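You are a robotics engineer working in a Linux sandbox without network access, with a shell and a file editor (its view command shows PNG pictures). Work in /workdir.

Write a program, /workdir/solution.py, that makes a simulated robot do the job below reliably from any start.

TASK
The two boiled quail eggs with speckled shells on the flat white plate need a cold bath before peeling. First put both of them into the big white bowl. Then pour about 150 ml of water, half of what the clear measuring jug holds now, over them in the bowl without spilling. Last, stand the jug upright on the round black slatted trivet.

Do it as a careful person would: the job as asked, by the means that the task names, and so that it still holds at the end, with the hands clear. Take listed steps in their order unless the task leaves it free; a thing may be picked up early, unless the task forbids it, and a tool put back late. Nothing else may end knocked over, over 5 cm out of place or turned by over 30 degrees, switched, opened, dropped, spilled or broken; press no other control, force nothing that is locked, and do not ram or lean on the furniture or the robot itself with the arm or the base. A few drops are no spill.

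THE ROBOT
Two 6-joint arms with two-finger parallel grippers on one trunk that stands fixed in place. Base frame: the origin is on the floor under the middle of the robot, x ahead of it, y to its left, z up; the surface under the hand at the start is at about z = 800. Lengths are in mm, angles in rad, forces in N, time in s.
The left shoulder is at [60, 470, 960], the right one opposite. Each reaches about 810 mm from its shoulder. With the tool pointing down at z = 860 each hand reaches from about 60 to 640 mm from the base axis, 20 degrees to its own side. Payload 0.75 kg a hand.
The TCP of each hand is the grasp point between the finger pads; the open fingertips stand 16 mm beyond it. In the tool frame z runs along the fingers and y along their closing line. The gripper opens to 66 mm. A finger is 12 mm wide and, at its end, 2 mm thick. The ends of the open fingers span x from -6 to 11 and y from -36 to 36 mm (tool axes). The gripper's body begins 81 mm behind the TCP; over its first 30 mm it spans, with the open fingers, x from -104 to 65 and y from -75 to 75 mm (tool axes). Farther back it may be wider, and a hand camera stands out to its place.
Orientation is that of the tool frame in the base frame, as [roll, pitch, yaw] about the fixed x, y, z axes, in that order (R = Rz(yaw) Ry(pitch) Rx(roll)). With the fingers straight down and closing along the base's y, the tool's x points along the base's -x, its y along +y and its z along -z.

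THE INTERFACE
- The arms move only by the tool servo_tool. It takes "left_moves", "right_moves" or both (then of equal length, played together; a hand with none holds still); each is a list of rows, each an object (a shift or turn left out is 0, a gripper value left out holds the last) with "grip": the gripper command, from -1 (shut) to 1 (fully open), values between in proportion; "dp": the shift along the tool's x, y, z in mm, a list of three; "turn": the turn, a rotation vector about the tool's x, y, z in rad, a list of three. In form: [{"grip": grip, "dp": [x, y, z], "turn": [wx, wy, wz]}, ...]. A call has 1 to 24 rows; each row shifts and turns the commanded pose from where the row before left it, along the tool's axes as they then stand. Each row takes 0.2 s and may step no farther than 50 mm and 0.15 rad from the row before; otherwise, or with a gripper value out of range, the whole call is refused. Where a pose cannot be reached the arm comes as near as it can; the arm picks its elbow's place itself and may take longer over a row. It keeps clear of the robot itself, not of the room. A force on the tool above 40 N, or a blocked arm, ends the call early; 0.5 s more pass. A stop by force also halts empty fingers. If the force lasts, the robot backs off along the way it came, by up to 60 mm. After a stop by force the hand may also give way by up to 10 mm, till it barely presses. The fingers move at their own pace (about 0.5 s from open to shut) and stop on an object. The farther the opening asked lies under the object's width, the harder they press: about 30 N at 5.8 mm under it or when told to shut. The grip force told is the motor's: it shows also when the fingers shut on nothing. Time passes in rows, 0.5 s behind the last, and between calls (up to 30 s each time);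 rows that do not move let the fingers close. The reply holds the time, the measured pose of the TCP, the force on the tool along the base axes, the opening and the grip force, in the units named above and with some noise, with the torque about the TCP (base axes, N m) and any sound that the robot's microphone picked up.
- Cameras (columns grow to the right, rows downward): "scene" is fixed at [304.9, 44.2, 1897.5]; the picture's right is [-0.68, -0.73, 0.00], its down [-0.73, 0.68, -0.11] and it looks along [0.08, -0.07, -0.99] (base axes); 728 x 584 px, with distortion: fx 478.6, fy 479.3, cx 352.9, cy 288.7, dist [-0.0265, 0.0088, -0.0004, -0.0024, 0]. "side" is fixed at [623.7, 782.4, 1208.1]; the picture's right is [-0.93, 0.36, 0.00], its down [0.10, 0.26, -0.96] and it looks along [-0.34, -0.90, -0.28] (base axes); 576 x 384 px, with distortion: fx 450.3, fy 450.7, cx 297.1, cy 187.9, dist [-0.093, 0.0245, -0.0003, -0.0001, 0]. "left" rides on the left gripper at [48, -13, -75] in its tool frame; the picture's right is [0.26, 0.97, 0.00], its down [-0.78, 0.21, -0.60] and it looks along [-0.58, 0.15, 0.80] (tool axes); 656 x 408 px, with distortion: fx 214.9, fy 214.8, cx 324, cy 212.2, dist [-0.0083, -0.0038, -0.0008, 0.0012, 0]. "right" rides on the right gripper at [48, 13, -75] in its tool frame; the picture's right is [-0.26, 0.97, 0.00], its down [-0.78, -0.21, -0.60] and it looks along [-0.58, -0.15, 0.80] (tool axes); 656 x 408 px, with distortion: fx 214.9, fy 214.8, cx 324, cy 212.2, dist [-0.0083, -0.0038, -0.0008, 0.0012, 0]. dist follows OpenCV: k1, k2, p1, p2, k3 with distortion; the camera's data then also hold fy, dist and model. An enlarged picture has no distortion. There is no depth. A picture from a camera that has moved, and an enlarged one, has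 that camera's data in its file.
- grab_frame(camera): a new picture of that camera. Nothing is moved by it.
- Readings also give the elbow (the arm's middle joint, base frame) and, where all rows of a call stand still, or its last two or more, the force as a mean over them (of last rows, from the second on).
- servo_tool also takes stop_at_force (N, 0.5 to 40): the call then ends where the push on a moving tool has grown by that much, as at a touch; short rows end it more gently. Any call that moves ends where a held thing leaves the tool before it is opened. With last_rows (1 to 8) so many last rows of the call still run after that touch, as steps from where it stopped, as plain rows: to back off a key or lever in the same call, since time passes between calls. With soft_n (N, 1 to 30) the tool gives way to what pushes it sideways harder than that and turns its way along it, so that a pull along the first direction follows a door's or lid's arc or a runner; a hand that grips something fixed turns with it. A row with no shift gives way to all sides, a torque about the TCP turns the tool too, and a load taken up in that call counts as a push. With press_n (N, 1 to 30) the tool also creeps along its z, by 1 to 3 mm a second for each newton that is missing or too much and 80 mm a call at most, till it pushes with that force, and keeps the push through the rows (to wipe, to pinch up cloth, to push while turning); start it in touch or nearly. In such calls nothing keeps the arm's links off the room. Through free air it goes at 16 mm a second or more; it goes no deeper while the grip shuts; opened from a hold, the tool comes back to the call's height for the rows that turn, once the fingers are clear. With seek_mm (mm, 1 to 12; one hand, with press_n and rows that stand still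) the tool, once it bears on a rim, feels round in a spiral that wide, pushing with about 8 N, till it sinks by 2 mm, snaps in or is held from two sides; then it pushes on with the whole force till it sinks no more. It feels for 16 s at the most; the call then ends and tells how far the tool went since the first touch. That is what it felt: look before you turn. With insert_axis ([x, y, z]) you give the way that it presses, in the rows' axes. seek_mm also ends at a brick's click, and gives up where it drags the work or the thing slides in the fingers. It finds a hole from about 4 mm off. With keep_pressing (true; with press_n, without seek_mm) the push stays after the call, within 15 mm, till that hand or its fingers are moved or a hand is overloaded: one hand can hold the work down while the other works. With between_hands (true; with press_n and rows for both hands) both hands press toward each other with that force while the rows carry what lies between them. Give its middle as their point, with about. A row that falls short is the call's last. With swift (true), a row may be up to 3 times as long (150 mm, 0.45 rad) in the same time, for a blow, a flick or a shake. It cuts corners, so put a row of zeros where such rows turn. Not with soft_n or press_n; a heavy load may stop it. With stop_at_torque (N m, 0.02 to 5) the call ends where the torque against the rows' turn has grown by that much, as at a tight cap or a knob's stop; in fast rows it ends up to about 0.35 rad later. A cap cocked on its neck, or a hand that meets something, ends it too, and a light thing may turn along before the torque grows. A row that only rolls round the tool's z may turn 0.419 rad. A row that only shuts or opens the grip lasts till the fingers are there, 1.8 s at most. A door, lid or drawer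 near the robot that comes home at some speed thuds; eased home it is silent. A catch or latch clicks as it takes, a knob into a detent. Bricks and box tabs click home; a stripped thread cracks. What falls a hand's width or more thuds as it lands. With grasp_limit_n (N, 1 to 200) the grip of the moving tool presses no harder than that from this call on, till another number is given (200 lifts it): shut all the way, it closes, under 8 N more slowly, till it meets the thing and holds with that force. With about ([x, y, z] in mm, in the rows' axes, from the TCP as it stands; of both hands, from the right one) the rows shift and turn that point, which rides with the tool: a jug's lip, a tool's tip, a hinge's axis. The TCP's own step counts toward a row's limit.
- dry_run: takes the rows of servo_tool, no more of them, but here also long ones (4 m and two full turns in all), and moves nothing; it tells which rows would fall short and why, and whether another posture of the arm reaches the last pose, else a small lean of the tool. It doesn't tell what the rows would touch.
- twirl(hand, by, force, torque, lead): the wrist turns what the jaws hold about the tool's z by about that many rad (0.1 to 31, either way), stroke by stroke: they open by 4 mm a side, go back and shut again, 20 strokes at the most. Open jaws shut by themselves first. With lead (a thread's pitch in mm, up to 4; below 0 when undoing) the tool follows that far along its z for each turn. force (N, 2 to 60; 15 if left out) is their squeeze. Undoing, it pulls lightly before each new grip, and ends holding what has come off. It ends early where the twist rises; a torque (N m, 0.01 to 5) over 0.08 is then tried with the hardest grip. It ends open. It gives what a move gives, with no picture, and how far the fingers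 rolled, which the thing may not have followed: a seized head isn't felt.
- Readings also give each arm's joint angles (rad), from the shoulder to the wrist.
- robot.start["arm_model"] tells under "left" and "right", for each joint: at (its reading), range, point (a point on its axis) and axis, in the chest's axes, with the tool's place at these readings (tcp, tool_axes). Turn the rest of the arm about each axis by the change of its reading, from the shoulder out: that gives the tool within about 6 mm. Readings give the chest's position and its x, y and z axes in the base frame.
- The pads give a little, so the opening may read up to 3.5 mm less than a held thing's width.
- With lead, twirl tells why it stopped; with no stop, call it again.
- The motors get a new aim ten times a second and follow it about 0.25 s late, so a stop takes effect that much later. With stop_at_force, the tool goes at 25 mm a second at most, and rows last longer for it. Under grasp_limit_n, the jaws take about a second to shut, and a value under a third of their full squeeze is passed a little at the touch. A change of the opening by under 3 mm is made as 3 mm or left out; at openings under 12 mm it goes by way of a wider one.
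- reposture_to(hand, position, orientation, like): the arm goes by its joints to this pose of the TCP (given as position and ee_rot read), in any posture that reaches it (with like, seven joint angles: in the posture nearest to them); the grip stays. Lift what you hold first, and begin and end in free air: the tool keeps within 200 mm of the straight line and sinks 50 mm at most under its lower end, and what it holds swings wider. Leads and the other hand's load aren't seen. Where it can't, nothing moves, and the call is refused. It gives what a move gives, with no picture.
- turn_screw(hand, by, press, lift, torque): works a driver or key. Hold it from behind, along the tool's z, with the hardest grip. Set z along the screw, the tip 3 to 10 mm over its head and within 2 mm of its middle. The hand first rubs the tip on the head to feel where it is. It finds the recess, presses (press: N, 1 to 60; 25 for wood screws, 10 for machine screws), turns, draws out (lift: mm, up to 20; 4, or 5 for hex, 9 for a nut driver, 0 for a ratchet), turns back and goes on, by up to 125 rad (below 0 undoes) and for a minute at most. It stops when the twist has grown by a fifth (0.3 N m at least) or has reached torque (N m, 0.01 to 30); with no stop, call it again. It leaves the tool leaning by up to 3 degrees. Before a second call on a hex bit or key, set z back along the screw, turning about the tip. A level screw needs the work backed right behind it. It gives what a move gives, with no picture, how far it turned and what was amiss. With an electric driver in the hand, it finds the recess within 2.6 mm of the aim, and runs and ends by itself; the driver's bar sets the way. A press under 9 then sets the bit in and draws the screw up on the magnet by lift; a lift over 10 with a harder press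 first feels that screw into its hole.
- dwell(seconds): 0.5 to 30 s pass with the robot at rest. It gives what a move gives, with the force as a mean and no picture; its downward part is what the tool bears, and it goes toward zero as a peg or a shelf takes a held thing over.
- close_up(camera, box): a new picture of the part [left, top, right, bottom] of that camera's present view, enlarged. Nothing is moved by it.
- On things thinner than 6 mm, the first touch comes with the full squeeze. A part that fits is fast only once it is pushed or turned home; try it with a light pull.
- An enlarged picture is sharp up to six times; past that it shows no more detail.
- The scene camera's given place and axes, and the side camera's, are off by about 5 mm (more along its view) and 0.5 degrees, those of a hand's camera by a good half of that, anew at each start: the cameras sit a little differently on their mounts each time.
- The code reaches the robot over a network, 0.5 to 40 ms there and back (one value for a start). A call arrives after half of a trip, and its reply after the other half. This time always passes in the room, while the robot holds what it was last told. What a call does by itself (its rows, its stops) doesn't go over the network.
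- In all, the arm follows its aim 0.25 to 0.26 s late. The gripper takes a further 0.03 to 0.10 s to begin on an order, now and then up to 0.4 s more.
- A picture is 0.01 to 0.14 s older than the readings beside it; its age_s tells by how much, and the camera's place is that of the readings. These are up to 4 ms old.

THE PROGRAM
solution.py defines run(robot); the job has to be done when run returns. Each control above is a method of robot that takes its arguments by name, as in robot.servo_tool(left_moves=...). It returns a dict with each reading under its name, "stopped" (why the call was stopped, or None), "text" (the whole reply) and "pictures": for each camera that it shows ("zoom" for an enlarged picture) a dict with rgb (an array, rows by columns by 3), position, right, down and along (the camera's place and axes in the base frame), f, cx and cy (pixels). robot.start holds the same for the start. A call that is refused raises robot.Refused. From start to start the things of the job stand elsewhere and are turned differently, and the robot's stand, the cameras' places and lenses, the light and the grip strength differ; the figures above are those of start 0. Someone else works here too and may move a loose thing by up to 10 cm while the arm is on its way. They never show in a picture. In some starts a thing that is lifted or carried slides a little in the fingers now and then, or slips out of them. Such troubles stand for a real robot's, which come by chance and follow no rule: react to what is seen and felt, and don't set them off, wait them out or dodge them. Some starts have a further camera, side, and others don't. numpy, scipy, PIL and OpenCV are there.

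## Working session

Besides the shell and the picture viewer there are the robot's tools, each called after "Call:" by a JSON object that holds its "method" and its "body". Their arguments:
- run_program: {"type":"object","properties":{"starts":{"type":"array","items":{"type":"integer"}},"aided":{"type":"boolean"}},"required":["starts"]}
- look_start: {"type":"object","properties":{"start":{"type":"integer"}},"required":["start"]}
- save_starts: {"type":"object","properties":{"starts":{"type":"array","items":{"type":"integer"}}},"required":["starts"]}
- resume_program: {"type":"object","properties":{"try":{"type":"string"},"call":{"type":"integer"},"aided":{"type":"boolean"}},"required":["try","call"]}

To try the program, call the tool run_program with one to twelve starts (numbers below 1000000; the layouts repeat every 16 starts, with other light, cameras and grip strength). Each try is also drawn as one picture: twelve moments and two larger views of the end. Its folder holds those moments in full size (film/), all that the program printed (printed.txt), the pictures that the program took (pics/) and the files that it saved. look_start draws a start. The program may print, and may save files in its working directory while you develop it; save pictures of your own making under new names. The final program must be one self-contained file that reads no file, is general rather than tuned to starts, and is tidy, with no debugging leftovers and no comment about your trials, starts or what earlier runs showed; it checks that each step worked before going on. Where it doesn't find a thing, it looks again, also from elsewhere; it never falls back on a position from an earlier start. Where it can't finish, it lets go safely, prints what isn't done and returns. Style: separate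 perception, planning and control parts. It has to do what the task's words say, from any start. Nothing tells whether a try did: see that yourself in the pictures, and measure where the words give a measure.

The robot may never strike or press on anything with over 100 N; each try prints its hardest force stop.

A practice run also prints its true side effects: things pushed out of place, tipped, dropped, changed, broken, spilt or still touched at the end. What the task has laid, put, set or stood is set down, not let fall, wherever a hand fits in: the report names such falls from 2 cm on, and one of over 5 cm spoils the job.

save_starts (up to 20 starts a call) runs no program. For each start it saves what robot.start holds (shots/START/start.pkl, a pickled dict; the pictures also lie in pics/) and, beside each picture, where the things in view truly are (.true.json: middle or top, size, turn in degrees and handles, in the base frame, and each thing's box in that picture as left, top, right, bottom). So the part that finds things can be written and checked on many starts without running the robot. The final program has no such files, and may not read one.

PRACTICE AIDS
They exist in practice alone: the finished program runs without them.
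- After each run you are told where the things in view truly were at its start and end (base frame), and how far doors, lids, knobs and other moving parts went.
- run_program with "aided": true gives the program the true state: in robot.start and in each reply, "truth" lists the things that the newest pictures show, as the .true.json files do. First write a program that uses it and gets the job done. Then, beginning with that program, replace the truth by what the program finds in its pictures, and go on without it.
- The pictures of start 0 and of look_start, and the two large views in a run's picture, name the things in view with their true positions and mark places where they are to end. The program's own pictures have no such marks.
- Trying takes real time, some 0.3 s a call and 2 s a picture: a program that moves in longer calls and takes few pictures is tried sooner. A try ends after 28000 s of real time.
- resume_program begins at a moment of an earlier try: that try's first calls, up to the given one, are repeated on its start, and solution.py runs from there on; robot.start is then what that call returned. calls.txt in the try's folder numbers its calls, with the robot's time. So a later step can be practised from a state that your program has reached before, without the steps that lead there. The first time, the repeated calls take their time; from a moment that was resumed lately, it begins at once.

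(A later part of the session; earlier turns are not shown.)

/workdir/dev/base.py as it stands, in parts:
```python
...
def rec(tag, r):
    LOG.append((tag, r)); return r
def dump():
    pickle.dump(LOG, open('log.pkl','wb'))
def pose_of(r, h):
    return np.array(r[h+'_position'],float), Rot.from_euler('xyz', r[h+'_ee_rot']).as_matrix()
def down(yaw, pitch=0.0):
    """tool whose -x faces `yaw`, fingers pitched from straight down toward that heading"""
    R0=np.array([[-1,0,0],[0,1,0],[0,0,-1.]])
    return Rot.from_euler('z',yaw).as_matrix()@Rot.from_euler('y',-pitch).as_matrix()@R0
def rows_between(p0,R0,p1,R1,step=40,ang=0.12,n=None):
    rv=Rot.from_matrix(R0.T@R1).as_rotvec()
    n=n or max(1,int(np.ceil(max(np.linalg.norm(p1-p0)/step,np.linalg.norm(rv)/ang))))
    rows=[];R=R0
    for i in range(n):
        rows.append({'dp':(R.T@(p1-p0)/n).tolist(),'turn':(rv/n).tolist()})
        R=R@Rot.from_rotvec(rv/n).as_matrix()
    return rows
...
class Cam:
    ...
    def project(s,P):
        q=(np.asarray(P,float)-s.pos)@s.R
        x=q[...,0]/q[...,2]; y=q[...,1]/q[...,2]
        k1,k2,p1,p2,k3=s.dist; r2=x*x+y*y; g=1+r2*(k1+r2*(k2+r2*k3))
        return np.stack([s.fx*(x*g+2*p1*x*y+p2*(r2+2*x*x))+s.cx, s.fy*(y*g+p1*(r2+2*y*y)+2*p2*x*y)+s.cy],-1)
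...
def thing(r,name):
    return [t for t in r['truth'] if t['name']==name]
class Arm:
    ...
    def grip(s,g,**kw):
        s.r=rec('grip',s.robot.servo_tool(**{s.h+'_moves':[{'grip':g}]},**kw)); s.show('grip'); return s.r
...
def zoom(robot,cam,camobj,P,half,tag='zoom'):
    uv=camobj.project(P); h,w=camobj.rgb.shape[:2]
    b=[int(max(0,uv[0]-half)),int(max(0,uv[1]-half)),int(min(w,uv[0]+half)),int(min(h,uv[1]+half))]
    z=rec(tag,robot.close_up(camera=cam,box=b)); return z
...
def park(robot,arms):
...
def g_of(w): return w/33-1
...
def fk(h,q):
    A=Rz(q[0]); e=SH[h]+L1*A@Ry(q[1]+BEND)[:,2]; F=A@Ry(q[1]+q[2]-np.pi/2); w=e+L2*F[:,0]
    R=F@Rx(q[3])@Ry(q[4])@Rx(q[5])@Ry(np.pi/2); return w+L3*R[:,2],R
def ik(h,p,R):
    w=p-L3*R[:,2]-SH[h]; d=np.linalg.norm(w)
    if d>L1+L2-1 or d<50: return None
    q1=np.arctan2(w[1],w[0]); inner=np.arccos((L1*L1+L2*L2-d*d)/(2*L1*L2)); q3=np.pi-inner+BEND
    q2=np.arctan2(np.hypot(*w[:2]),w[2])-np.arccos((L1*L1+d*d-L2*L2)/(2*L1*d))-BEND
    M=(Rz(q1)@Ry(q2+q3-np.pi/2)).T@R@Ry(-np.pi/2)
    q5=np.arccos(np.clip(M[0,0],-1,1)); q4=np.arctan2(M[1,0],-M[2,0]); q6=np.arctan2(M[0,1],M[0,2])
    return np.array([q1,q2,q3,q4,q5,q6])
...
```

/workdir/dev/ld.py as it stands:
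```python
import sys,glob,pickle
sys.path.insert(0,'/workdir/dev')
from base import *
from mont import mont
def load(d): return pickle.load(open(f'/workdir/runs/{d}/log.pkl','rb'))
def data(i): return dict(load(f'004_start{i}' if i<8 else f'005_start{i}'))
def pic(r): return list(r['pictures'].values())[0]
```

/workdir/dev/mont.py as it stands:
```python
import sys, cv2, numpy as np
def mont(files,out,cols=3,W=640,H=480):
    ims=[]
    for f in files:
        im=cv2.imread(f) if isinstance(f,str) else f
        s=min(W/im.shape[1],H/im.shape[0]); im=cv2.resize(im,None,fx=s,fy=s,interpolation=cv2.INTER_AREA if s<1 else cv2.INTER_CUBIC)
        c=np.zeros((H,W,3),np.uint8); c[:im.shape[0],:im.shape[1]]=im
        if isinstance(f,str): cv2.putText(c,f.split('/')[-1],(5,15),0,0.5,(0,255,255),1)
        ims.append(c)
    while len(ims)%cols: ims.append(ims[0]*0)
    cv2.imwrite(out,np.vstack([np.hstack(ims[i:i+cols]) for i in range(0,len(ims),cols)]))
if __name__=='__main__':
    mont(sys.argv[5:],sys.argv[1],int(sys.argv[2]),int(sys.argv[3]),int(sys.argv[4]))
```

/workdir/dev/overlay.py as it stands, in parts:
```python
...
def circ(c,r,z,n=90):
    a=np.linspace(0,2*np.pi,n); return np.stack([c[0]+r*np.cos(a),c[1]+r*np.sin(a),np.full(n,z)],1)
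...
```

View /workdir/dev/m.png

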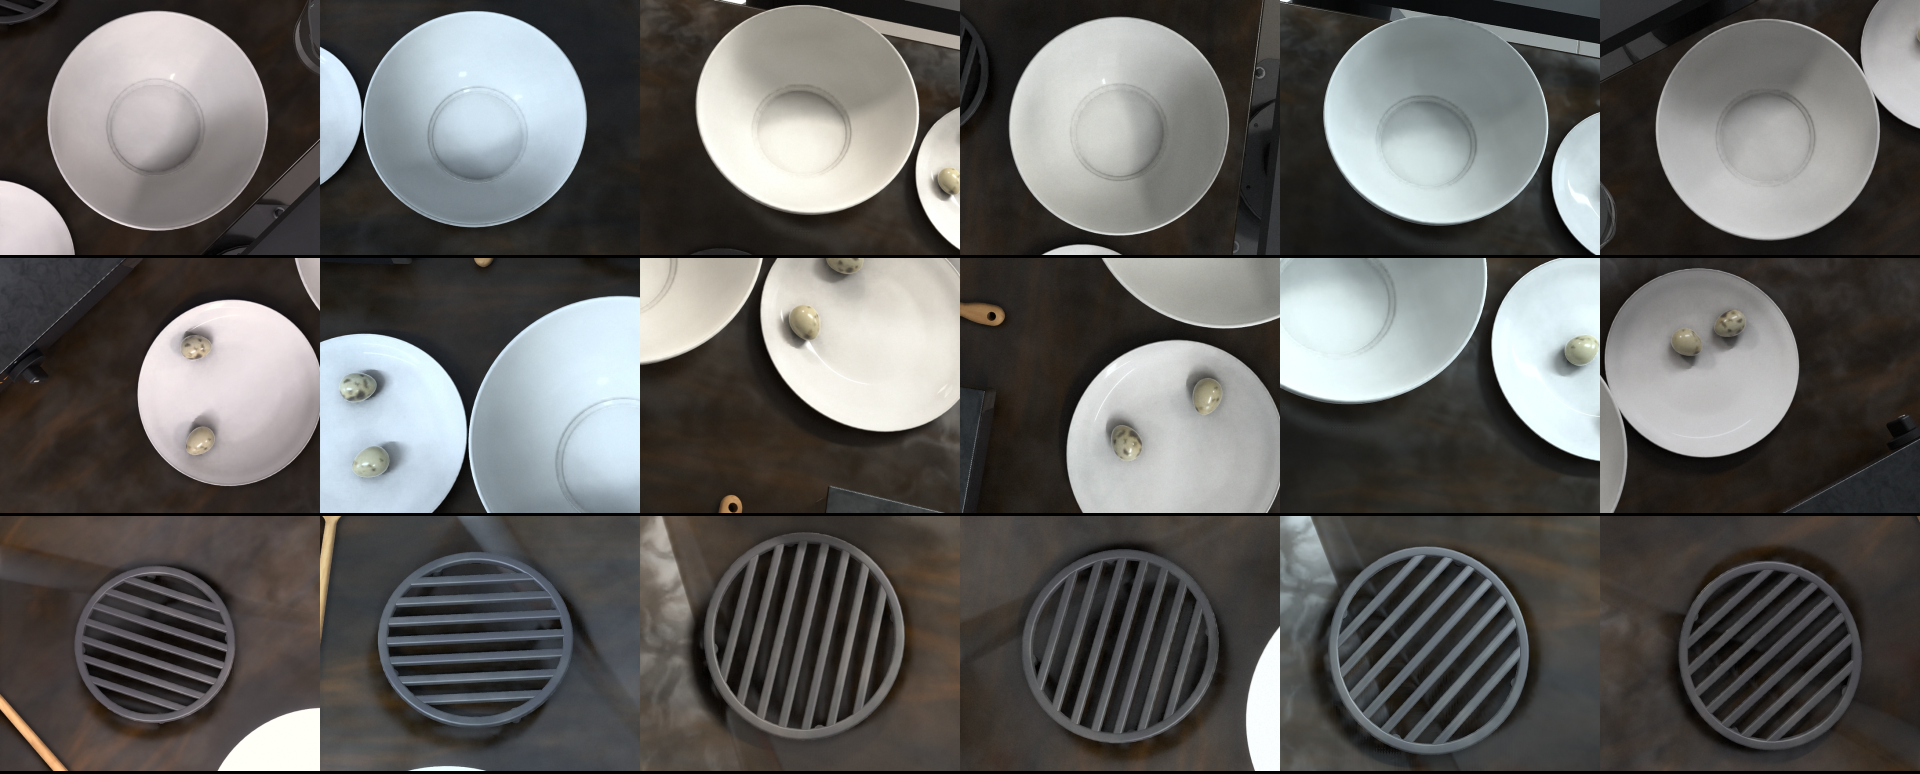

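```bash
cd /workdir; cat > dev/handerr.py <<'E'
from ld import *
from overlay import circ, draw
from scipy.ndimage import map_coordinates, gaussian_filter1d
from scipy.optimize import least_squares
import copy
def mask_for(h):
    m=np.ones((408,656),np.uint8)
    for P in ([(0,270),(60,240),(250,165),(280,180),(235,408),(0,408)],[(368,132),(656,115),(656,408),(495,408)]):
        P=np.array(P); 
        if h=='left': P[:,0]=648-P[:,0]
        cv2.fillPoly(m,[P],0)
    return m
def moved(cam,x,piv):
    c=copy.copy(cam); D=Rot.from_rotvec(x[:3]).as_matrix(); c.R=D@cam.R; c.pos=piv+D@(cam.pos-piv)+x[3:]; return c
def fit(cam,h,piv,circles):
    g=cv2.GaussianBlur(np.log(cam.rgb.astype(np.float32).min(2)+20),(0,0),.7); m=mask_for(h); x=np.zeros(6)
    P=np.vstack([circ(c,r,z,120) for c,r,z in circles]); Q=np.vstack([circ(c,r+2,z,120) for c,r,z in circles])
    for W in (35,25,15,8,4,3):
        c=moved(cam,x,piv); uv=c.project(P); T=c.project(P+np.cross([0,0,1],Q-P))-uv; n=np.c_[T[:,1],-T[:,0]]; n/=np.linalg.norm(n,axis=1)[:,None]; n*=np.sign(((c.project(Q)-uv)*n).sum(1))[:,None]
        off=np.arange(-W,W+.1,.25); S=uv[:,None]+off[None,:,None]*n[:,None]
        p=map_coordinates(g,[S[...,1],S[...,0]],order=1,mode='nearest'); ok=map_coordinates(m,[S[...,1],S[...,0]],order=0,cval=0)
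        q=-gaussian_filter1d(p,4,axis=1,order=1,mode='nearest')*4*ok; k=q.argmax(1); good=(q.max(1)>.15)&((P-c.pos)@c.R[:,2]>30)&(ok[:,len(off)//2]>0)
        E=S[np.arange(len(P)),k]
        f=lambda x: np.r_[((moved(cam,x,piv).project(P)-E)*n).sum(1)[good],x[:3]/.1*.3,x[3:]/20*.3]
        x=least_squares(f,x,loss='cauchy',f_scale=max(.5,W/8),x_scale=[.01]*3+[2]*3).x
    return x,good.sum(),np.median(abs(f(x)[:-6])) if good.any() else -1
if __name__=='__main__':
  for i in range(16):
    s=pickle.load(open(f'/workdir/shots/{i}/start.pkl','rb'))
    T={t['name']:t for k in ('scene','left','right','side') for t in json.load(open(f'/workdir/shots/{i}/pics/000_{k}.true.json'))['things']} if (json:=__import__('json')) else 0
    if 'side plate' not in T: continue
    for h in ('left','right'):
        cam=Cam(s['pictures'][h]); p,R=pose_of(s,h)
        x,n,e=fit(cam,h,p,[(T['serving bowl']['centre'],124,898.5),(T['side plate']['centre'],99.2,818.5)])
        if n>90: print(i,h,np.degrees(x[:3]).round(1),x[3:].round(1),n,round(e,2))
E
python3 dev/handerr.py
```

```text
0 left [-2.2  4.5 -0.7] [10.1 -7.8  3.2] 174 0.28
0 right [-0.3 -0.8  1. ] [ 1.   2.5 -8.7] 149 0.24
1 left [-2.3  4.7 -1.3] [ 9.6 -3.7  0.3] 166 0.29
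2 left [ 0.6  1.5 -2.5] [13.9 -9.5 -0.9] 156 0.37
4 left [1.  1.2 1.3] [12.3 -3.  -0.1] 178 0.33
4 right [-0.2  1.6  2.7] [3.  0.2 1.1] 128 0.02
5 left [0.4 8.7 1.1] [47.4 -4.5  5.8] 109 0.34
7 left [2.  1.  0.7] [17.4 -0.9 -0.4] 180 0.3
7 right [-0.3 -3.4 -0.2] [ 7.8  6.2 -0.9] 139 0.24
8 left [1.1 0.9 2.4] [15.4  7.3 -3.3] 146 0.21
8 right [3.  3.1 0.3] [ 1.1  2.6 -3.6] 131 0.22
9 left [-0.8  6.1  5.3] [6.3 0.8 8. ] 178 0.27
11 left [-1.6  4.7  0.2] [ 6.8 -4.1  1.9] 160 0.37
11 right [3.6 2.2 0.9] [-6.9  2.8 -2.3] 152 0.25
12 left [ 4.6  0.6 -0.9] [19.5  3.6 -7. ] 170 0.47
12 right [1.8 1.2 2.7] [ 1.9  8.5 -5.7] 135 0.24
13 left [-0.8  1.   0. ] [10.8 -4.  -1.6] 159 0.42
14 left [0.6 0.9 2.9] [12.6 -6.3  1.7] 177 0.26
14 right [ 0.5  1.3 -0.7] [-3.5  1.5  4.2] 140 0.22
15 left [0.6 4.2 0.9] [15.7  0.6 -0.2] 160 0.27
15 right [0.9 0.4 3.5] [5.4 5.4 0.4] 129 0.22
```

```bash
cd /workdir; cat dev/base.py > solution.py; cat >> solution.py <<'E'
def run(robot):
    try: go(robot)
    finally: dump()
def jpath(h,p0,R0,p1,R1,n=24):
    q0,q1=ik(h,p0,R0),ik(h,p1,R1); rows=[]; p,R=p0,R0
    for t in np.linspace(0,1,n+1)[1:]:
        pn,Rn=fk(h,q0+(q1-q0)*t); rows+=rows_between(p,R,pn,Rn,n=1); p,R=pn,Rn
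    return rows,q1
def go(robot):
    r=rec('start',robot.start)
    A=Arm(robot,'right')
    def ask(p,R,label):
        rows,q=jpath('right',A.p,A.R,np.array(p,float),R)
        t=robot.dry_run(right_moves=rows)['text']
        print(label,q.round(2),t[t.find('(row'):][:130] if 'fall short' in t and '(row' in t else t[:60])
    for D in (230,260,300,340):
        for ph in (35,50):
            ask([60+D,-470,882],down(0,np.radians(ph)),f'out D{D} ph{ph}')
    ask([278,-208,900],down(.9,1.2),'old')
    for hd in (60,90,130,160,168,-165):
        ask([310,-470,882],down(np.radians(hd),np.radians(50)),f'hd{hd}')
    for x in (200,240,280):
        for hd in (0,-60):
            ask([x,-120,882],down(np.radians(hd),np.radians(50)),f'table x{x} hd{hd}')
    ask([640,-200,900],down(.4,1.3),'q5 small');ask([560,-250,1200],down(.4,1.9),'q5 neg')
    arms={'right':A,'left':Arm(robot,'left')}
    park(robot,arms)
    sc=Cam(r['pictures']['scene']); side=Cam(r['pictures']['side'])
    B=arms['left']
    c=np.array(thing(r,'serving bowl')[0]['centre'])
    B.go([300,200,1130],down(-.9)); B.go([c[0],c[1]+20,1000],down(0)); 
    zoom(robot,'side',side,B.p+[0,0,70],85,'side0')
    B.go([c[0],c[1]+20,1000],down(-np.pi/2)); zoom(robot,'side',side,B.p+[0,0,70],85,'side1')
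    B.go([c[0],c[1],880],down(-np.pi/2),step=15)
    for w in (66,45,27,10):
        B.grip(g_of(w)); rec('w%d'%w,robot.grab_frame(camera='left'))
E
```

```text
(no output)
```

Call:
{"method": "run_program", "body": {"starts": [12], "aided": true}}

```text
start 12: the program ran to its end; ended at 19 s after 38 calls; force stops 0; side effects: none; picture: runs/009_start12/film.png
truly, at the start (base frame, mm): quail egg middle [426.0, 300.0, 819.0], turned -48.0 degrees; serving bowl middle [370.0, 60.0, 850.0], turned -90.0 degrees; quail egg middle [359.0, 248.0, 819.0], turned 81.0 degrees; measuring jug middle [340.0, -177.0, 872.0], turned 157.0 degrees; trivet middle [631.0, 22.0, 809.0], turned 84.0 degrees; side plate middle [380.0, 300.0, 810.0], turned -90.0 degrees; cup of peas middle [530.0, -240.0, 838.0], turned -90.0 degrees; right burner knob middle [539.0, 432.0, 851.0], turned to 0.0 degrees (shut 0.0, open 160.0)
truly, at the end (base frame, mm): quail egg middle [426.0, 300.0, 819.0], turned -48.0 degrees; serving bowl middle [370.0, 60.0, 850.0], turned -90.0 degrees; quail egg middle [359.0, 248.0, 819.0], turned 81.0 degrees; measuring jug middle [340.0, -177.0, 872.0], turned 157.0 degrees; trivet middle [631.0, 22.0, 809.0], turned 84.0 degrees; side plate middle [380.0, 300.0, 810.0], turned -90.0 degrees; cup of peas middle [530.0, -240.0, 838.0], turned -90.0 degrees; wooden spatula middle [710.0, 200.0, 806.0], turned -2.0 degrees; right burner knob middle [539.0, 432.0, 851.0], turned to 0.0 degrees (shut 0.0, open 160.0); cup of sweetcorn middle [655.0, -285.0, 838.0], turned -90.0 degrees
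truly, parts that move: right burner knob turns from 0 (shut) to 160 (open) degrees: 0 at the start, 0 to 0 on the way, 0 at the end
 -1.03  1.1   2.27] every row is in reach
table x200 hd-60 [ 1.44  0.65  1.46 -0.5   1.77  2.58] every row is in reach
table x240 hd0 [ 1.49  0.3   2.09 -1.09  1.04  2.23] every row is in reach
table x240 hd-60 [ 1.36  0.67  1.42 -0.55  1.75  2.51] every row is in reach
table x280 hd0 [ 1.38  0.31  2.07 -1.15  0.97  2.18] every row is in reach
table x280 hd-60 [ 1.28  0.7   1.36 -0.6   1.73  2.43] every row is in reach
q5 small [ 0.45  0.66  1.68 -3.04  0.49  3.06] every row is in reach
q5 neg [ 0.42  0.07  1.91 -3.11  0.74  3.11] (row 24: joint 4, 6 at its end (1 is at the shoulder); short by 13.0 mm and 0.052 rad; another posture of the arm reaches the last
park 5.2 cmd [  34.165 -181.153 1130.   ] err [-0.665  3.553 -3.6  ] [ 0.1 -0.8 -0.5] F [-0.4, 12.7, 7.8] T [0.39, -0.07, -0.04] w 65.9 0.0 q [1.67, -0.197, 0.0, 1.566, -0.014, 1.773, 0.016] None []
park 5.2 cmd [  34.165  181.153 1130.   ] err [-0.565 -3.553 -4.6  ] [ 0.9 -0.9  0.6] F [-0.4, -15.7, 11.1] T [0.41, -0.14, 0.03] w 65.9 0.0 q [1.669, -0.187, 0.0, 1.559, -0.014, 1.787, 0.016] None []
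go 7.2 cmd [ 300.  200. 1130.] err [-0.8  3.5  0.7] [-0.4 -0.2 -0.7] F [-11.1, 11.6, -13.3] T [-0.24, -0.28, 0.01] w 65.9 0.0 q [0.84, 0.021, 0.0, 1.309, 0.002, 1.808, -0.075] None []
go 9.3 cmd [ 370.   80. 1000.] err [-1.1  3.8  2.3] [ 0.   0.2 -0.1] F [-13.1, 18.6, -7.0] T [0.02, 0.0, -0.02] w 65.9 0.0 q [0.895, 0.496, 0.0, 1.054, 0.003, 1.593, 0.894] None []
go 12.7 cmd [ 370.   80. 1000.] err [-0.6 -0.2  1.3] [-0.2  0.   0.1] F [-6.0, 7.1, -2.1] T [0.04, -0.08, 0.03] w 65.9 0.0 q [0.899, 0.506, 0.0, 1.038, 0.002, 1.595, -0.67] None []
go 15.1 cmd [370.  60. 880.] err [ 1.5 -0.7  7.4] [-0.5 -0.3  0. ] F [3.3, -4.4, 5.5] T [0.24, 0.29, 0.01] w 65.9 0.0 q [0.922, 0.628, 0.0, 1.213, 0.0, 1.292, -0.649] None []
grip 15.8 cmd [370.  60. 880.] err [ 1.3 -0.7  6.9] [-0.4 -0.3  0. ] F [3.2, -3.5, 6.0] T [0.27, 0.29, 0.01] w 65.9 0.1 q [0.922, 0.63, 0.0, 1.213, 0.0, 1.29, -0.649] None []
grip 17.0 cmd [370.  60. 880.] err [ 1.4 -0.4  5.2] [-0.4 -0.4  0. ] F [-2.2, 3.5, 4.0] T [0.04, 0.14, 0.01] w 45.1 0.1 q [0.922, 0.63, 0.0, 1.22, -0.002, 1.283, -0.649] None []
grip 17.9 cmd [370.  60. 880.] err [ 1.5 -0.2  5. ] [-0.3 -0.4  0.1] F [2.5, 0.2, 5.2] T [0.26, 0.33, -0.04] w 27.0 0.1 q [0.923, 0.63, 0.0, 1.22, -0.003, 1.283, -0.648] None []
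grip 18.9 cmd [370.  60. 880.] err [ 0.7 -0.2  4.3] [-0.3 -0.2  0.1] F [-8.3, 10.8, 0.1] T [-0.28, -0.28, -0.04] w 10.0 0.1 q [0.923, 0.632, 0.0, 1.22, 0.0, 1.285, -0.648] None []
```

```bash
cd /workdir; ls; ls dev runs; cat dev/base.py
```

```text
dev
pics
runs
shots
solution.py
start0
dev:
base.py
handerr.py
ld.py
m.png
mont.py
ov.py
ov0.png
ov1.png
ov2.png
ov2.py
ov3.png
overlay.py
ovs0.png
ovs1.png
rect.py
rect2.py
rim0.pkl
rim0.py
water0.py

runs:
002_start1
003_start1
004_start0
004_start1
004_start2
004_start3
004_start4
004_start5
004_start6
004_start7
005_start10
005_start11
005_start12
005_start13
005_start14
005_start15
005_start8
005_start9
006_start15
007_start15
008_start15
009_start12
import numpy as np, pickle, time
from scipy.spatial.transform import Rotation as Rot
np.set_printoptions(precision=3, suppress=True, linewidth=160)
LOG=[]
def rec(tag, r):
    LOG.append((tag, r)); return r
def dump():
    pickle.dump(LOG, open('log.pkl','wb'))
def pose_of(r, h):
    return np.array(r[h+'_position'],float), Rot.from_euler('xyz', r[h+'_ee_rot']).as_matrix()
def down(yaw, pitch=0.0):
    """tool whose -x faces `yaw`, fingers pitched from straight down toward that heading"""
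    R0=np.array([[-1,0,0],[0,1,0],[0,0,-1.]])
    return Rot.from_euler('z',yaw).as_matrix()@Rot.from_euler('y',-pitch).as_matrix()@R0
def rows_between(p0,R0,p1,R1,step=40,ang=0.12,n=None):
    rv=Rot.from_matrix(R0.T@R1).as_rotvec()
    n=n or max(1,int(np.ceil(max(np.linalg.norm(p1-p0)/step,np.linalg.norm(rv)/ang))))
    rows=[];R=R0
    for i in range(n):
        rows.append({'dp':(R.T@(p1-p0)/n).tolist(),'turn':(rv/n).tolist()})
        R=R@Rot.from_rotvec(rv/n).as_matrix()
    return rows
import cv2
class Cam:
    def __init__(s,p):
        s.rgb=p.get('rgb'); s.pos=np.array(p['position'],float)
        M=np.array([p['right'],p['down'],p['along']],float).T
        u,_,vt=np.linalg.svd(M); s.R=u@vt
        s.fx=p['f']; s.fy=p.get('fy',p['f']); s.cx=p['cx']; s.cy=p['cy']
        s.dist=np.array(p.get('dist',[0]*5),float)
    def project(s,P):
        q=(np.asarray(P,float)-s.pos)@s.R
        x=q[...,0]/q[...,2]; y=q[...,1]/q[...,2]
        k1,k2,p1,p2,k3=s.dist; r2=x*x+y*y; g=1+r2*(k1+r2*(k2+r2*k3))
        return np.stack([s.fx*(x*g+2*p1*x*y+p2*(r2+2*x*x))+s.cx, s.fy*(y*g+p1*(r2+2*y*y)+2*p2*x*y)+s.cy],-1)
    def ray(s,uv):
        uv=np.asarray(uv,float); xd=(uv[...,0]-s.cx)/s.fx; yd=(uv[...,1]-s.cy)/s.fy
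        k1,k2,p1,p2,k3=s.dist; x,y=xd,yd
        for _ in range(8):
            r2=x*x+y*y; g=1+r2*(k1+r2*(k2+r2*k3))
            x,y=(xd-2*p1*x*y-p2*(r2+2*x*x))/g,(yd-p1*(r2+2*y*y)-2*p2*x*y)/g
        d=np.stack([x,y,np.ones_like(x)],-1)@s.R.T
        return d/np.linalg.norm(d,axis=-1,keepdims=True)
    def on_plane(s,uv,z):
        d=s.ray(uv); return s.pos+d*((z-s.pos[2])/d[...,2])[...,None]
def thing(r,name):
    return [t for t in r['truth'] if t['name']==name]
class Arm:
    def __init__(s,robot,h):
        s.robot=robot; s.h=h; s.p,s.R=pose_of(robot.start,h); s.r=robot.start
    def go(s,p,R=None,grip=None,step=40,ang=0.12,n=None,tag='go',**kw):
        R=s.R if R is None else R; p=np.array(p,float)
        rows=rows_between(s.p,s.R,p,R,step,ang,n)
        if grip is not None: rows[0]['grip']=grip
        for i in range(0,len(rows),24):
            s.r=rec(tag,s.robot.servo_tool(**{s.h+'_moves':rows[i:i+24]},**kw))
            if s.r['stopped']: break
        s.p,s.R=p,R
        s.show(tag)
        return s.r
    def grip(s,g,**kw):
        s.r=rec('grip',s.robot.servo_tool(**{s.h+'_moves':[{'grip':g}]},**kw)); s.show('grip'); return s.r
    def show(s,tag):
        r=s.r;h=s.h;p,R=pose_of(r,h)
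        extra=[l for l in r['text'].split('\n') if not l.startswith(('time','left','right','chest'))]
        print(tag,r['time'],'cmd',s.p,'err',p-s.p,np.degrees(Rot.from_matrix(R@s.R.T).as_rotvec()).round(1),'F',r[h+'_force'],'T',r[h+'_wrist_torque'],'w',r[h+'_grip_width'],r[h+'_gripper_force'],'q',r[h+'_joint angles'],r['stopped'],extra)
def zoom(robot,cam,camobj,P,half,tag='zoom'):
    uv=camobj.project(P); h,w=camobj.rgb.shape[:2]
    b=[int(max(0,uv[0]-half)),int(max(0,uv[1]-half)),int(min(w,uv[0]+half)),int(min(h,uv[1]+half))]
    z=rec(tag,robot.close_up(camera=cam,box=b)); return z
SH={'left':np.array([60,470,960.]),'right':np.array([60,-470,960.])}
def park(robot,arms):
    paths={}
    for h,A in arms.items():
        sg=1 if h=='right' else -1
        d=A.p-SH[h]; a0=np.arctan2(d[1],d[0]); r0=np.hypot(*d[:2]); a1=sg*1.66
        rows=[];p,R=A.p,A.R; n=20
        for i in range(1,n+1):
            t=i/n; a=a0+(a1-a0)*t; r=r0+(290-r0)*t
            p1=np.array([SH[h][0]+r*np.cos(a),SH[h][1]+r*np.sin(a),A.p[2]+(1130-A.p[2])*t]); R1=down(a1*t)
            rows+=rows_between(p,R,p1,R1,n=1); p,R=p1,R1
        A.p,A.R=p,R; paths[h+'_moves']=rows
    r=rec('park',robot.servo_tool(**paths))
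    for A in arms.values(): A.r=r; A.show('park')
def jug(r):
    j=thing(r,'measuring jug')[0]; return {k:j[k] for k in ('centre','yaw','tilt','foot_top_z','handles')}
def wrap(a): return (a+np.pi)%(2*np.pi)-np.pi
def g_of(w): return w/33-1
def Rx(a): c,s=np.cos(a),np.sin(a); return np.array([[1,0,0],[0,c,-s],[0,s,c]])
def Ry(a): c,s=np.cos(a),np.sin(a); return np.array([[c,0,s],[0,1,0],[-s,0,c]])
def Rz(a): c,s=np.cos(a),np.sin(a); return np.array([[c,-s,0],[s,c,0],[0,0,1]])
L1,L2,L3,BEND=305.9,300.0,199.8,0.1968
def fk(h,q):
    A=Rz(q[0]); e=SH[h]+L1*A@Ry(q[1]+BEND)[:,2]; F=A@Ry(q[1]+q[2]-np.pi/2); w=e+L2*F[:,0]
    R=F@Rx(q[3])@Ry(q[4])@Rx(q[5])@Ry(np.pi/2); return w+L3*R[:,2],R
def ik(h,p,R):
    w=p-L3*R[:,2]-SH[h]; d=np.linalg.norm(w)
    if d>L1+L2-1 or d<50: return None
    q1=np.arctan2(w[1],w[0]); inner=np.arccos((L1*L1+L2*L2-d*d)/(2*L1*L2)); q3=np.pi-inner+BEND
    q2=np.arctan2(np.hypot(*w[:2]),w[2])-np.arccos((L1*L1+d*d-L2*L2)/(2*L1*d))-BEND
    M=(Rz(q1)@Ry(q2+q3-np.pi/2)).T@R@Ry(-np.pi/2)
    q5=np.arccos(np.clip(M[0,0],-1,1)); q4=np.arctan2(M[1,0],-M[2,0]); q6=np.arctan2(M[0,1],M[0,2])
    return np.array([q1,q2,q3,q4,q5,q6])
def qread(r,h):
    q=np.array(r[h+'_joint angles'])[[0,1,3,4,5,6]]
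    return q*([-1,1,1,-1,1,-1] if h=='left' else 1)
```

```bash
cd /workdir; head -c 9000 runs/009_start12/printed.txt | cut -c1-330; ls runs/009_start12 runs/009_start12/pics; cat dev/ld.py; cat dev/mont.py
```

```text
out D230 ph35 [ 0.   -0.56  2.86  0.    0.23  0.  ] every row is in reach
out D230 ph50 [ 0.   -0.56  3.03  3.14  0.2   3.14] (row 24: joint 4, 6 at its end (1 is at the shoulder); short by 50.0 mm and 0.244 rad; another posture of the arm reaches the last
out D260 ph35 [ 0.   -0.41  2.77  0.    0.17  0.  ] every row is in reach
out D260 ph50 [ 0.   -0.39  2.95  3.14  0.28  3.14] (row 24: joint 4, 6 at its end (1 is at the shoulder); short by 50.0 mm and 0.244 rad; another posture of the arm reaches the last
out D300 ph35 [ 0.   -0.26  2.65  0.    0.14  0.  ] every row is in reach
out D300 ph50 [ 0.   -0.23  2.82  3.14  0.32  3.14] (row 24: joint 4, 6 at its end (1 is at the shoulder); short by 49.0 mm and 0.244 rad; another posture of the arm reaches the last
out D340 ph35 [ 0.   -0.13  2.52  0.    0.14  0.  ] every row is in reach
out D340 ph50 [ 0.   -0.11  2.69  3.14  0.31  3.14] (row 24: joint 4, 6 at its end (1 is at the shoulder); short by 48.0 mm and 0.244 rad; another posture of the arm reaches the last
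old [ 0.85  0.02  2.82  3.08  0.9  -3.12] (row 24: joint 4, 6 at its end (1 is at the shoulder); short by 11.0 mm and 0.052 rad; another posture of the arm reaches the last
hd60 [-0.65 -0.02  2.58  1.05  1.07 -2.47] every row is in reach
hd90 [-0.55  0.16  2.31  0.74  1.31 -2.56] every row is in reach
hd130 [-0.32  0.34  2.02  0.41  1.58 -2.77] every row is in reach
hd160 [-0.13  0.41  1.89  0.17  1.7  -2.98] every row is in reach
hd168 [-0.08  0.42  1.88  0.1   1.71 -3.04] every row is in reach
hd-165 [ 0.1   0.42  1.88 -0.13  1.71  3.02] every row is in reach
table x200 hd0 [ 1.61  0.3   2.09 -1.03  1.1   2.27] every row is in reach
table x200 hd-60 [ 1.44  0.65  1.46 -0.5   1.77  2.58] every row is in reach
table x240 hd0 [ 1.49  0.3   2.09 -1.09  1.04  2.23] every row is in reach
table x240 hd-60 [ 1.36  0.67  1.42 -0.55  1.75  2.51] every row is in reach
table x280 hd0 [ 1.38  0.31  2.07 -1.15  0.97  2.18] every row is in reach
table x280 hd-60 [ 1.28  0.7   1.36 -0.6   1.73  2.43] every row is in reach
q5 small [ 0.45  0.66  1.68 -3.04  0.49  3.06] every row is in reach
q5 neg [ 0.42  0.07  1.91 -3.11  0.74  3.11] (row 24: joint 4, 6 at its end (1 is at the shoulder); short by 13.0 mm and 0.052 rad; another posture of the arm reaches the last
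park 5.2 cmd [  34.165 -181.153 1130.   ] err [-0.665  3.553 -3.6  ] [ 0.1 -0.8 -0.5] F [-0.4, 12.7, 7.8] T [0.39, -0.07, -0.04] w 65.9 0.0 q [1.67, -0.197, 0.0, 1.566, -0.014, 1.773, 0.016] None []
park 5.2 cmd [  34.165  181.153 1130.   ] err [-0.565 -3.553 -4.6  ] [ 0.9 -0.9  0.6] F [-0.4, -15.7, 11.1] T [0.41, -0.14, 0.03] w 65.9 0.0 q [1.669, -0.187, 0.0, 1.559, -0.014, 1.787, 0.016] None []
go 7.2 cmd [ 300.  200. 1130.] err [-0.8  3.5  0.7] [-0.4 -0.2 -0.7] F [-11.1, 11.6, -13.3] T [-0.24, -0.28, 0.01] w 65.9 0.0 q [0.84, 0.021, 0.0, 1.309, 0.002, 1.808, -0.075] None []
go 9.3 cmd [ 370.   80. 1000.] err [-1.1  3.8  2.3] [ 0.   0.2 -0.1] F [-13.1, 18.6, -7.0] T [0.02, 0.0, -0.02] w 65.9 0.0 q [0.895, 0.496, 0.0, 1.054, 0.003, 1.593, 0.894] None []
go 12.7 cmd [ 370.   80. 1000.] err [-0.6 -0.2  1.3] [-0.2  0.   0.1] F [-6.0, 7.1, -2.1] T [0.04, -0.08, 0.03] w 65.9 0.0 q [0.899, 0.506, 0.0, 1.038, 0.002, 1.595, -0.67] None []
go 15.1 cmd [370.  60. 880.] err [ 1.5 -0.7  7.4] [-0.5 -0.3  0. ] F [3.3, -4.4, 5.5] T [0.24, 0.29, 0.01] w 65.9 0.0 q [0.922, 0.628, 0.0, 1.213, 0.0, 1.292, -0.649] None []
grip 15.8 cmd [370.  60. 880.] err [ 1.3 -0.7  6.9] [-0.4 -0.3  0. ] F [3.2, -3.5, 6.0] T [0.27, 0.29, 0.01] w 65.9 0.1 q [0.922, 0.63, 0.0, 1.213, 0.0, 1.29, -0.649] None []
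grip 17.0 cmd [370.  60. 880.] err [ 1.4 -0.4  5.2] [-0.4 -0.4  0. ] F [-2.2, 3.5, 4.0] T [0.04, 0.14, 0.01] w 45.1 0.1 q [0.922, 0.63, 0.0, 1.22, -0.002, 1.283, -0.649] None []
grip 17.9 cmd [370.  60. 880.] err [ 1.5 -0.2  5. ] [-0.3 -0.4  0.1] F [2.5, 0.2, 5.2] T [0.26, 0.33, -0.04] w 27.0 0.1 q [0.923, 0.63, 0.0, 1.22, -0.003, 1.283, -0.648] None []
grip 18.9 cmd [370.  60. 880.] err [ 0.7 -0.2  4.3] [-0.3 -0.2  0.1] F [-8.3, 10.8, 0.1] T [-0.28, -0.28, -0.04] w 10.0 0.1 q [0.923, 0.632, 0.0, 1.22, 0.0, 1.285, -0.648] None []
runs/009_start12:
calls.txt
film
film.png
log.pkl
pics
printed.txt
solution.py

runs/009_start12/pics:
000_left.json
000_left.png
000_right.json
000_right.png
000_scene.json
000_scene.png
000_side.json
000_side.png
028_zoom.json
028_zoom.png
031_zoom.json
031_zoom.png
034_left.json
034_left.png
036_left.json
036_left.png
039_left.json
039_left.png
041_left.json
041_left.png
import sys,glob,pickle
sys.path.insert(0,'/workdir/dev')
from base import *
from mont import mont
def load(d): return pickle.load(open(f'/workdir/runs/{d}/log.pkl','rb'))
def data(i): return dict(load(f'004_start{i}' if i<8 else f'005_start{i}'))
def pic(r): return list(r['pictures'].values())[0]
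import sys, cv2, numpy as np
def mont(files,out,cols=3,W=640,H=480):
    ims=[]
    for f in files:
        im=cv2.imread(f) if isinstance(f,str) else f
        s=min(W/im.shape[1],H/im.shape[0]); im=cv2.resize(im,None,fx=s,fy=s,interpolation=cv2.INTER_AREA if s<1 else cv2.INTER_CUBIC)
        c=np.zeros((H,W,3),np.uint8); c[:im.shape[0],:im.shape[1]]=im
        if isinstance(f,str): cv2.putText(c,f.split('/')[-1],(5,15),0,0.5,(0,255,255),1)
        ims.append(c)
    while len(ims)%cols: ims.append(ims[0]*0)
    cv2.imwrite(out,np.vstack([np.hstack(ims[i:i+cols]) for i in range(0,len(ims),cols)]))
if __name__=='__main__':
    mont(sys.argv[5:],sys.argv[1],int(sys.argv[2]),int(sys.argv[3]),int(sys.argv[4]))
```

```bash
cd /workdir; python dev/mont.py dev/m.png 2 800 560 runs/009_start12/pics/028_zoom.png runs/009_start12/pics/031_zoom.png runs/009_start12/pics/034_left.png runs/009_start12/pics/036_left.png runs/009_start12/pics/039_left.png runs/009_start12/pics/041_left.png; cat dev/rim0.py dev/water0.py dev/handerr.py
```

```text
from ld import *
from scipy.ndimage import map_coordinates, gaussian_filter1d
from scipy.optimize import least_squares
def model_r(a,R,S,w,p): 
    d=np.abs((a+np.pi)%(2*np.pi)-np.pi); return R+S*np.exp(-(d/w)**p)
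res={}
allr=[]
for i in range(16):
    d=data(i); cam=Cam(pic(d['measuring jug'])); j=thing(d['scene'],'measuring jug')[0]
    g=np.log(cam.rgb.astype(np.float32).mean(2)+10)
    y=np.radians(j['yaw']); c=np.array(j['centre'])[:2]-15*np.array([np.cos(y),np.sin(y)])
    a=np.linspace(-np.pi,np.pi,180,endpoint=False)
    def prof(c,y,r,off):
        rr=r[:,None]+off; P=np.stack([c[0]+rr*np.cos(a+y+np.pi)[:,None],c[1]+rr*np.sin(a+y+np.pi)[:,None],np.full(rr.shape,944.)],-1)
        uv=cam.project(P); return map_coordinates(g,[uv[...,1],uv[...,0]],order=1,mode='nearest')
    r0=model_r(a,58.6,11.5,0.33,2); best=(-9,)
    for dx in np.arange(-16,16.1,1):
        for dy in np.arange(-16,16.1,1):
            p=prof(c+[dx,dy],y,r0,np.array([-2.2,0,2.2])); s=np.clip(p[:,1]-np.maximum(p[:,0],p[:,2]),-.03,.1).mean()
            if s>best[0]: best=(s,dx,dy)
    c=c+best[1:]; sc=1
    for it in range(3):
        off=np.arange(-4,4.01,.1); p=prof(c,y,r0*sc,off); q=-gaussian_filter1d(p,7,axis=1,order=2,mode='nearest'); k=q[:,15:-15].argmax(1)+15
        rr=r0*sc+off[k]; pts=c+rr[:,None]*np.stack([np.cos(a+y+np.pi),np.sin(a+y+np.pi)],1)
        def f(x):
            dd=pts-x[:2]; return np.hypot(*dd.T)-x[3]*model_r(np.arctan2(dd[:,1],dd[:,0])-x[2]-np.pi,58.6,11.5,.33,2)
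        x=least_squares(f,[*c,y,sc],loss='cauchy',f_scale=.3).x; c,y,sc=x[:2],x[2],x[3]
    allr.append(rr/sc); res[i]=(c,y,sc)
    print(i,round(best[0],3),c-np.array(j['centre'])[:2]+15*np.array([np.cos(y),np.sin(y)]),round(np.degrees(y)-j['yaw'],1),round(sc*58.6,2),np.median(abs(f(x))).round(2))
m=np.median(allr,0); print(np.c_[np.degrees(a),m][90:125:2].round(1).T)
x=least_squares(lambda x:model_r(a,*x)-m,[58.6,11.5,.33,2]); print(x.x,abs(x.fun).max())
pickle.dump(res,open('/workdir/dev/rim0.pkl','wb'))
from ld import *
from scipy.ndimage import map_coordinates, gaussian_filter1d
from scipy.optimize import least_squares
res=pickle.load(open('/workdir/dev/rim0.pkl','rb'))
ims=[]
for i in range(16):
    d=data(i); cam=Cam(pic(d['measuring jug'])); c,y,sc=res[i]
    g=np.log(cam.rgb.astype(np.float32)[...,1:].mean(2)+10)
    a=np.linspace(-np.pi,np.pi,180,endpoint=False)
    def pts(r,h,off=0):
        rr=r+np.atleast_1d(off)[None,:]+0*a[:,None]
        return np.stack([c[0]+sc*rr*np.cos(a)[:,None],c[1]+sc*rr*np.sin(a)[:,None],944+sc*(h-144)+0*rr],-1)
    def prof(r,h,off):
        uv=cam.project(pts(r,h,off)); return map_coordinates(g,[uv[...,1],uv[...,0]],order=1,mode='nearest')
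    rimplane=lambda P: np.hypot(*(cam.on_plane(cam.project(P),944)[...,:2]-c).reshape(-1,2).T)
    best=(-9,)
    for h in np.arange(25,70,1):
        for r in np.arange(47,54,.5):
            p=prof(r,h,np.array([-.8,.8])); s=np.clip(p[:,0]-p[:,1],-.05,.2).mean()
            if s>best[0]: best=(s,r,h)
    r,h=best[1:]
    for it in range(2):
        off=np.arange(-2,2.01,.05); p=prof(r,h,off); q=-gaussian_filter1d(p,6,axis=1,order=1,mode='nearest'); k=q.argmax(1)
        ok=rimplane(pts(r,h))<56
        P=pts(r,h,off)[np.arange(180),k][ok]; uv=cam.project(P)
        def f(x):
            Q=cam.on_plane(uv,944+sc*(x[1]-144)); return np.hypot(*(Q[:,:2]-c).T)/sc-x[0]
        r,h=least_squares(f,[r,h],loss='cauchy',f_scale=.15).x
    print(i,round(best[0],3),round(r,2),round(h,2),ok.sum(),np.median(abs(f([r,h]))).round(2),'view',np.degrees(np.arctan2(np.hypot(*(cam.pos[:2]-c)),cam.pos[2]-900)).round(1))
from ld import *
from overlay import circ, draw
from scipy.ndimage import map_coordinates, gaussian_filter1d
from scipy.optimize import least_squares
import copy
def mask_for(h):
    m=np.ones((408,656),np.uint8)
    for P in ([(0,270),(60,240),(250,165),(280,180),(235,408),(0,408)],[(368,132),(656,115),(656,408),(495,408)]):
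        P=np.array(P); 
        if h=='left': P[:,0]=648-P[:,0]
        cv2.fillPoly(m,[P],0)
    return m
def moved(cam,x,piv):
    c=copy.copy(cam); D=Rot.from_rotvec(x[:3]).as_matrix(); c.R=D@cam.R; c.pos=piv+D@(cam.pos-piv)+x[3:]; return c
def fit(cam,h,piv,circles):
    g=cv2.GaussianBlur(np.log(cam.rgb.astype(np.float32).min(2)+20),(0,0),.7); m=mask_for(h); x=np.zeros(6)
    P=np.vstack([circ(c,r,z,120) for c,r,z in circles]); Q=np.vstack([circ(c,r+2,z,120) for c,r,z in circles])
    for W in (35,25,15,8,4,3):
        c=moved(cam,x,piv); uv=c.project(P); T=c.project(P+np.cross([0,0,1],Q-P))-uv; n=np.c_[T[:,1],-T[:,0]]; n/=np.linalg.norm(n,axis=1)[:,None]; n*=np.sign(((c.project(Q)-uv)*n).sum(1))[:,None]
        off=np.arange(-W,W+.1,.25); S=uv[:,None]+off[None,:,None]*n[:,None]
        p=map_coordinates(g,[S[...,1],S[...,0]],order=1,mode='nearest'); ok=map_coordinates(m,[S[...,1],S[...,0]],order=0,cval=0)
        q=-gaussian_filter1d(p,4,axis=1,order=1,mode='nearest')*4*ok; k=q.argmax(1); good=(q.max(1)>.15)&((P-c.pos)@c.R[:,2]>30)&(ok[:,len(off)//2]>0)
        E=S[np.arange(len(P)),k]
        f=lambda x: np.r_[((moved(cam,x,piv).project(P)-E)*n).sum(1)[good],x[:3]/.1*.3,x[3:]/20*.3]
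        x=least_squares(f,x,loss='cauchy',f_scale=max(.5,W/8),x_scale=[.01]*3+[2]*3).x
    return x,good.sum(),np.median(abs(f(x)[:-6])) if good.any() else -1
if __name__=='__main__':
  for i in range(16):
    s=pickle.load(open(f'/workdir/shots/{i}/start.pkl','rb'))
    T={t['name']:t for k in ('scene','left','right','side') for t in json.load(open(f'/workdir/shots/{i}/pics/000_{k}.true.json'))['things']} if (json:=__import__('json')) else 0
    if 'side plate' not in T: continue
    for h in ('left','right'):
        cam=Cam(s['pictures'][h]); p,R=pose_of(s,h)
        x,n,e=fit(cam,h,p,[(T['serving bowl']['centre'],124,898.5),(T['side plate']['centre'],99.2,818.5)])
        if n>90: print(i,h,np.degrees(x[:3]).round(1),x[3:].round(1),n,round(e,2))
```

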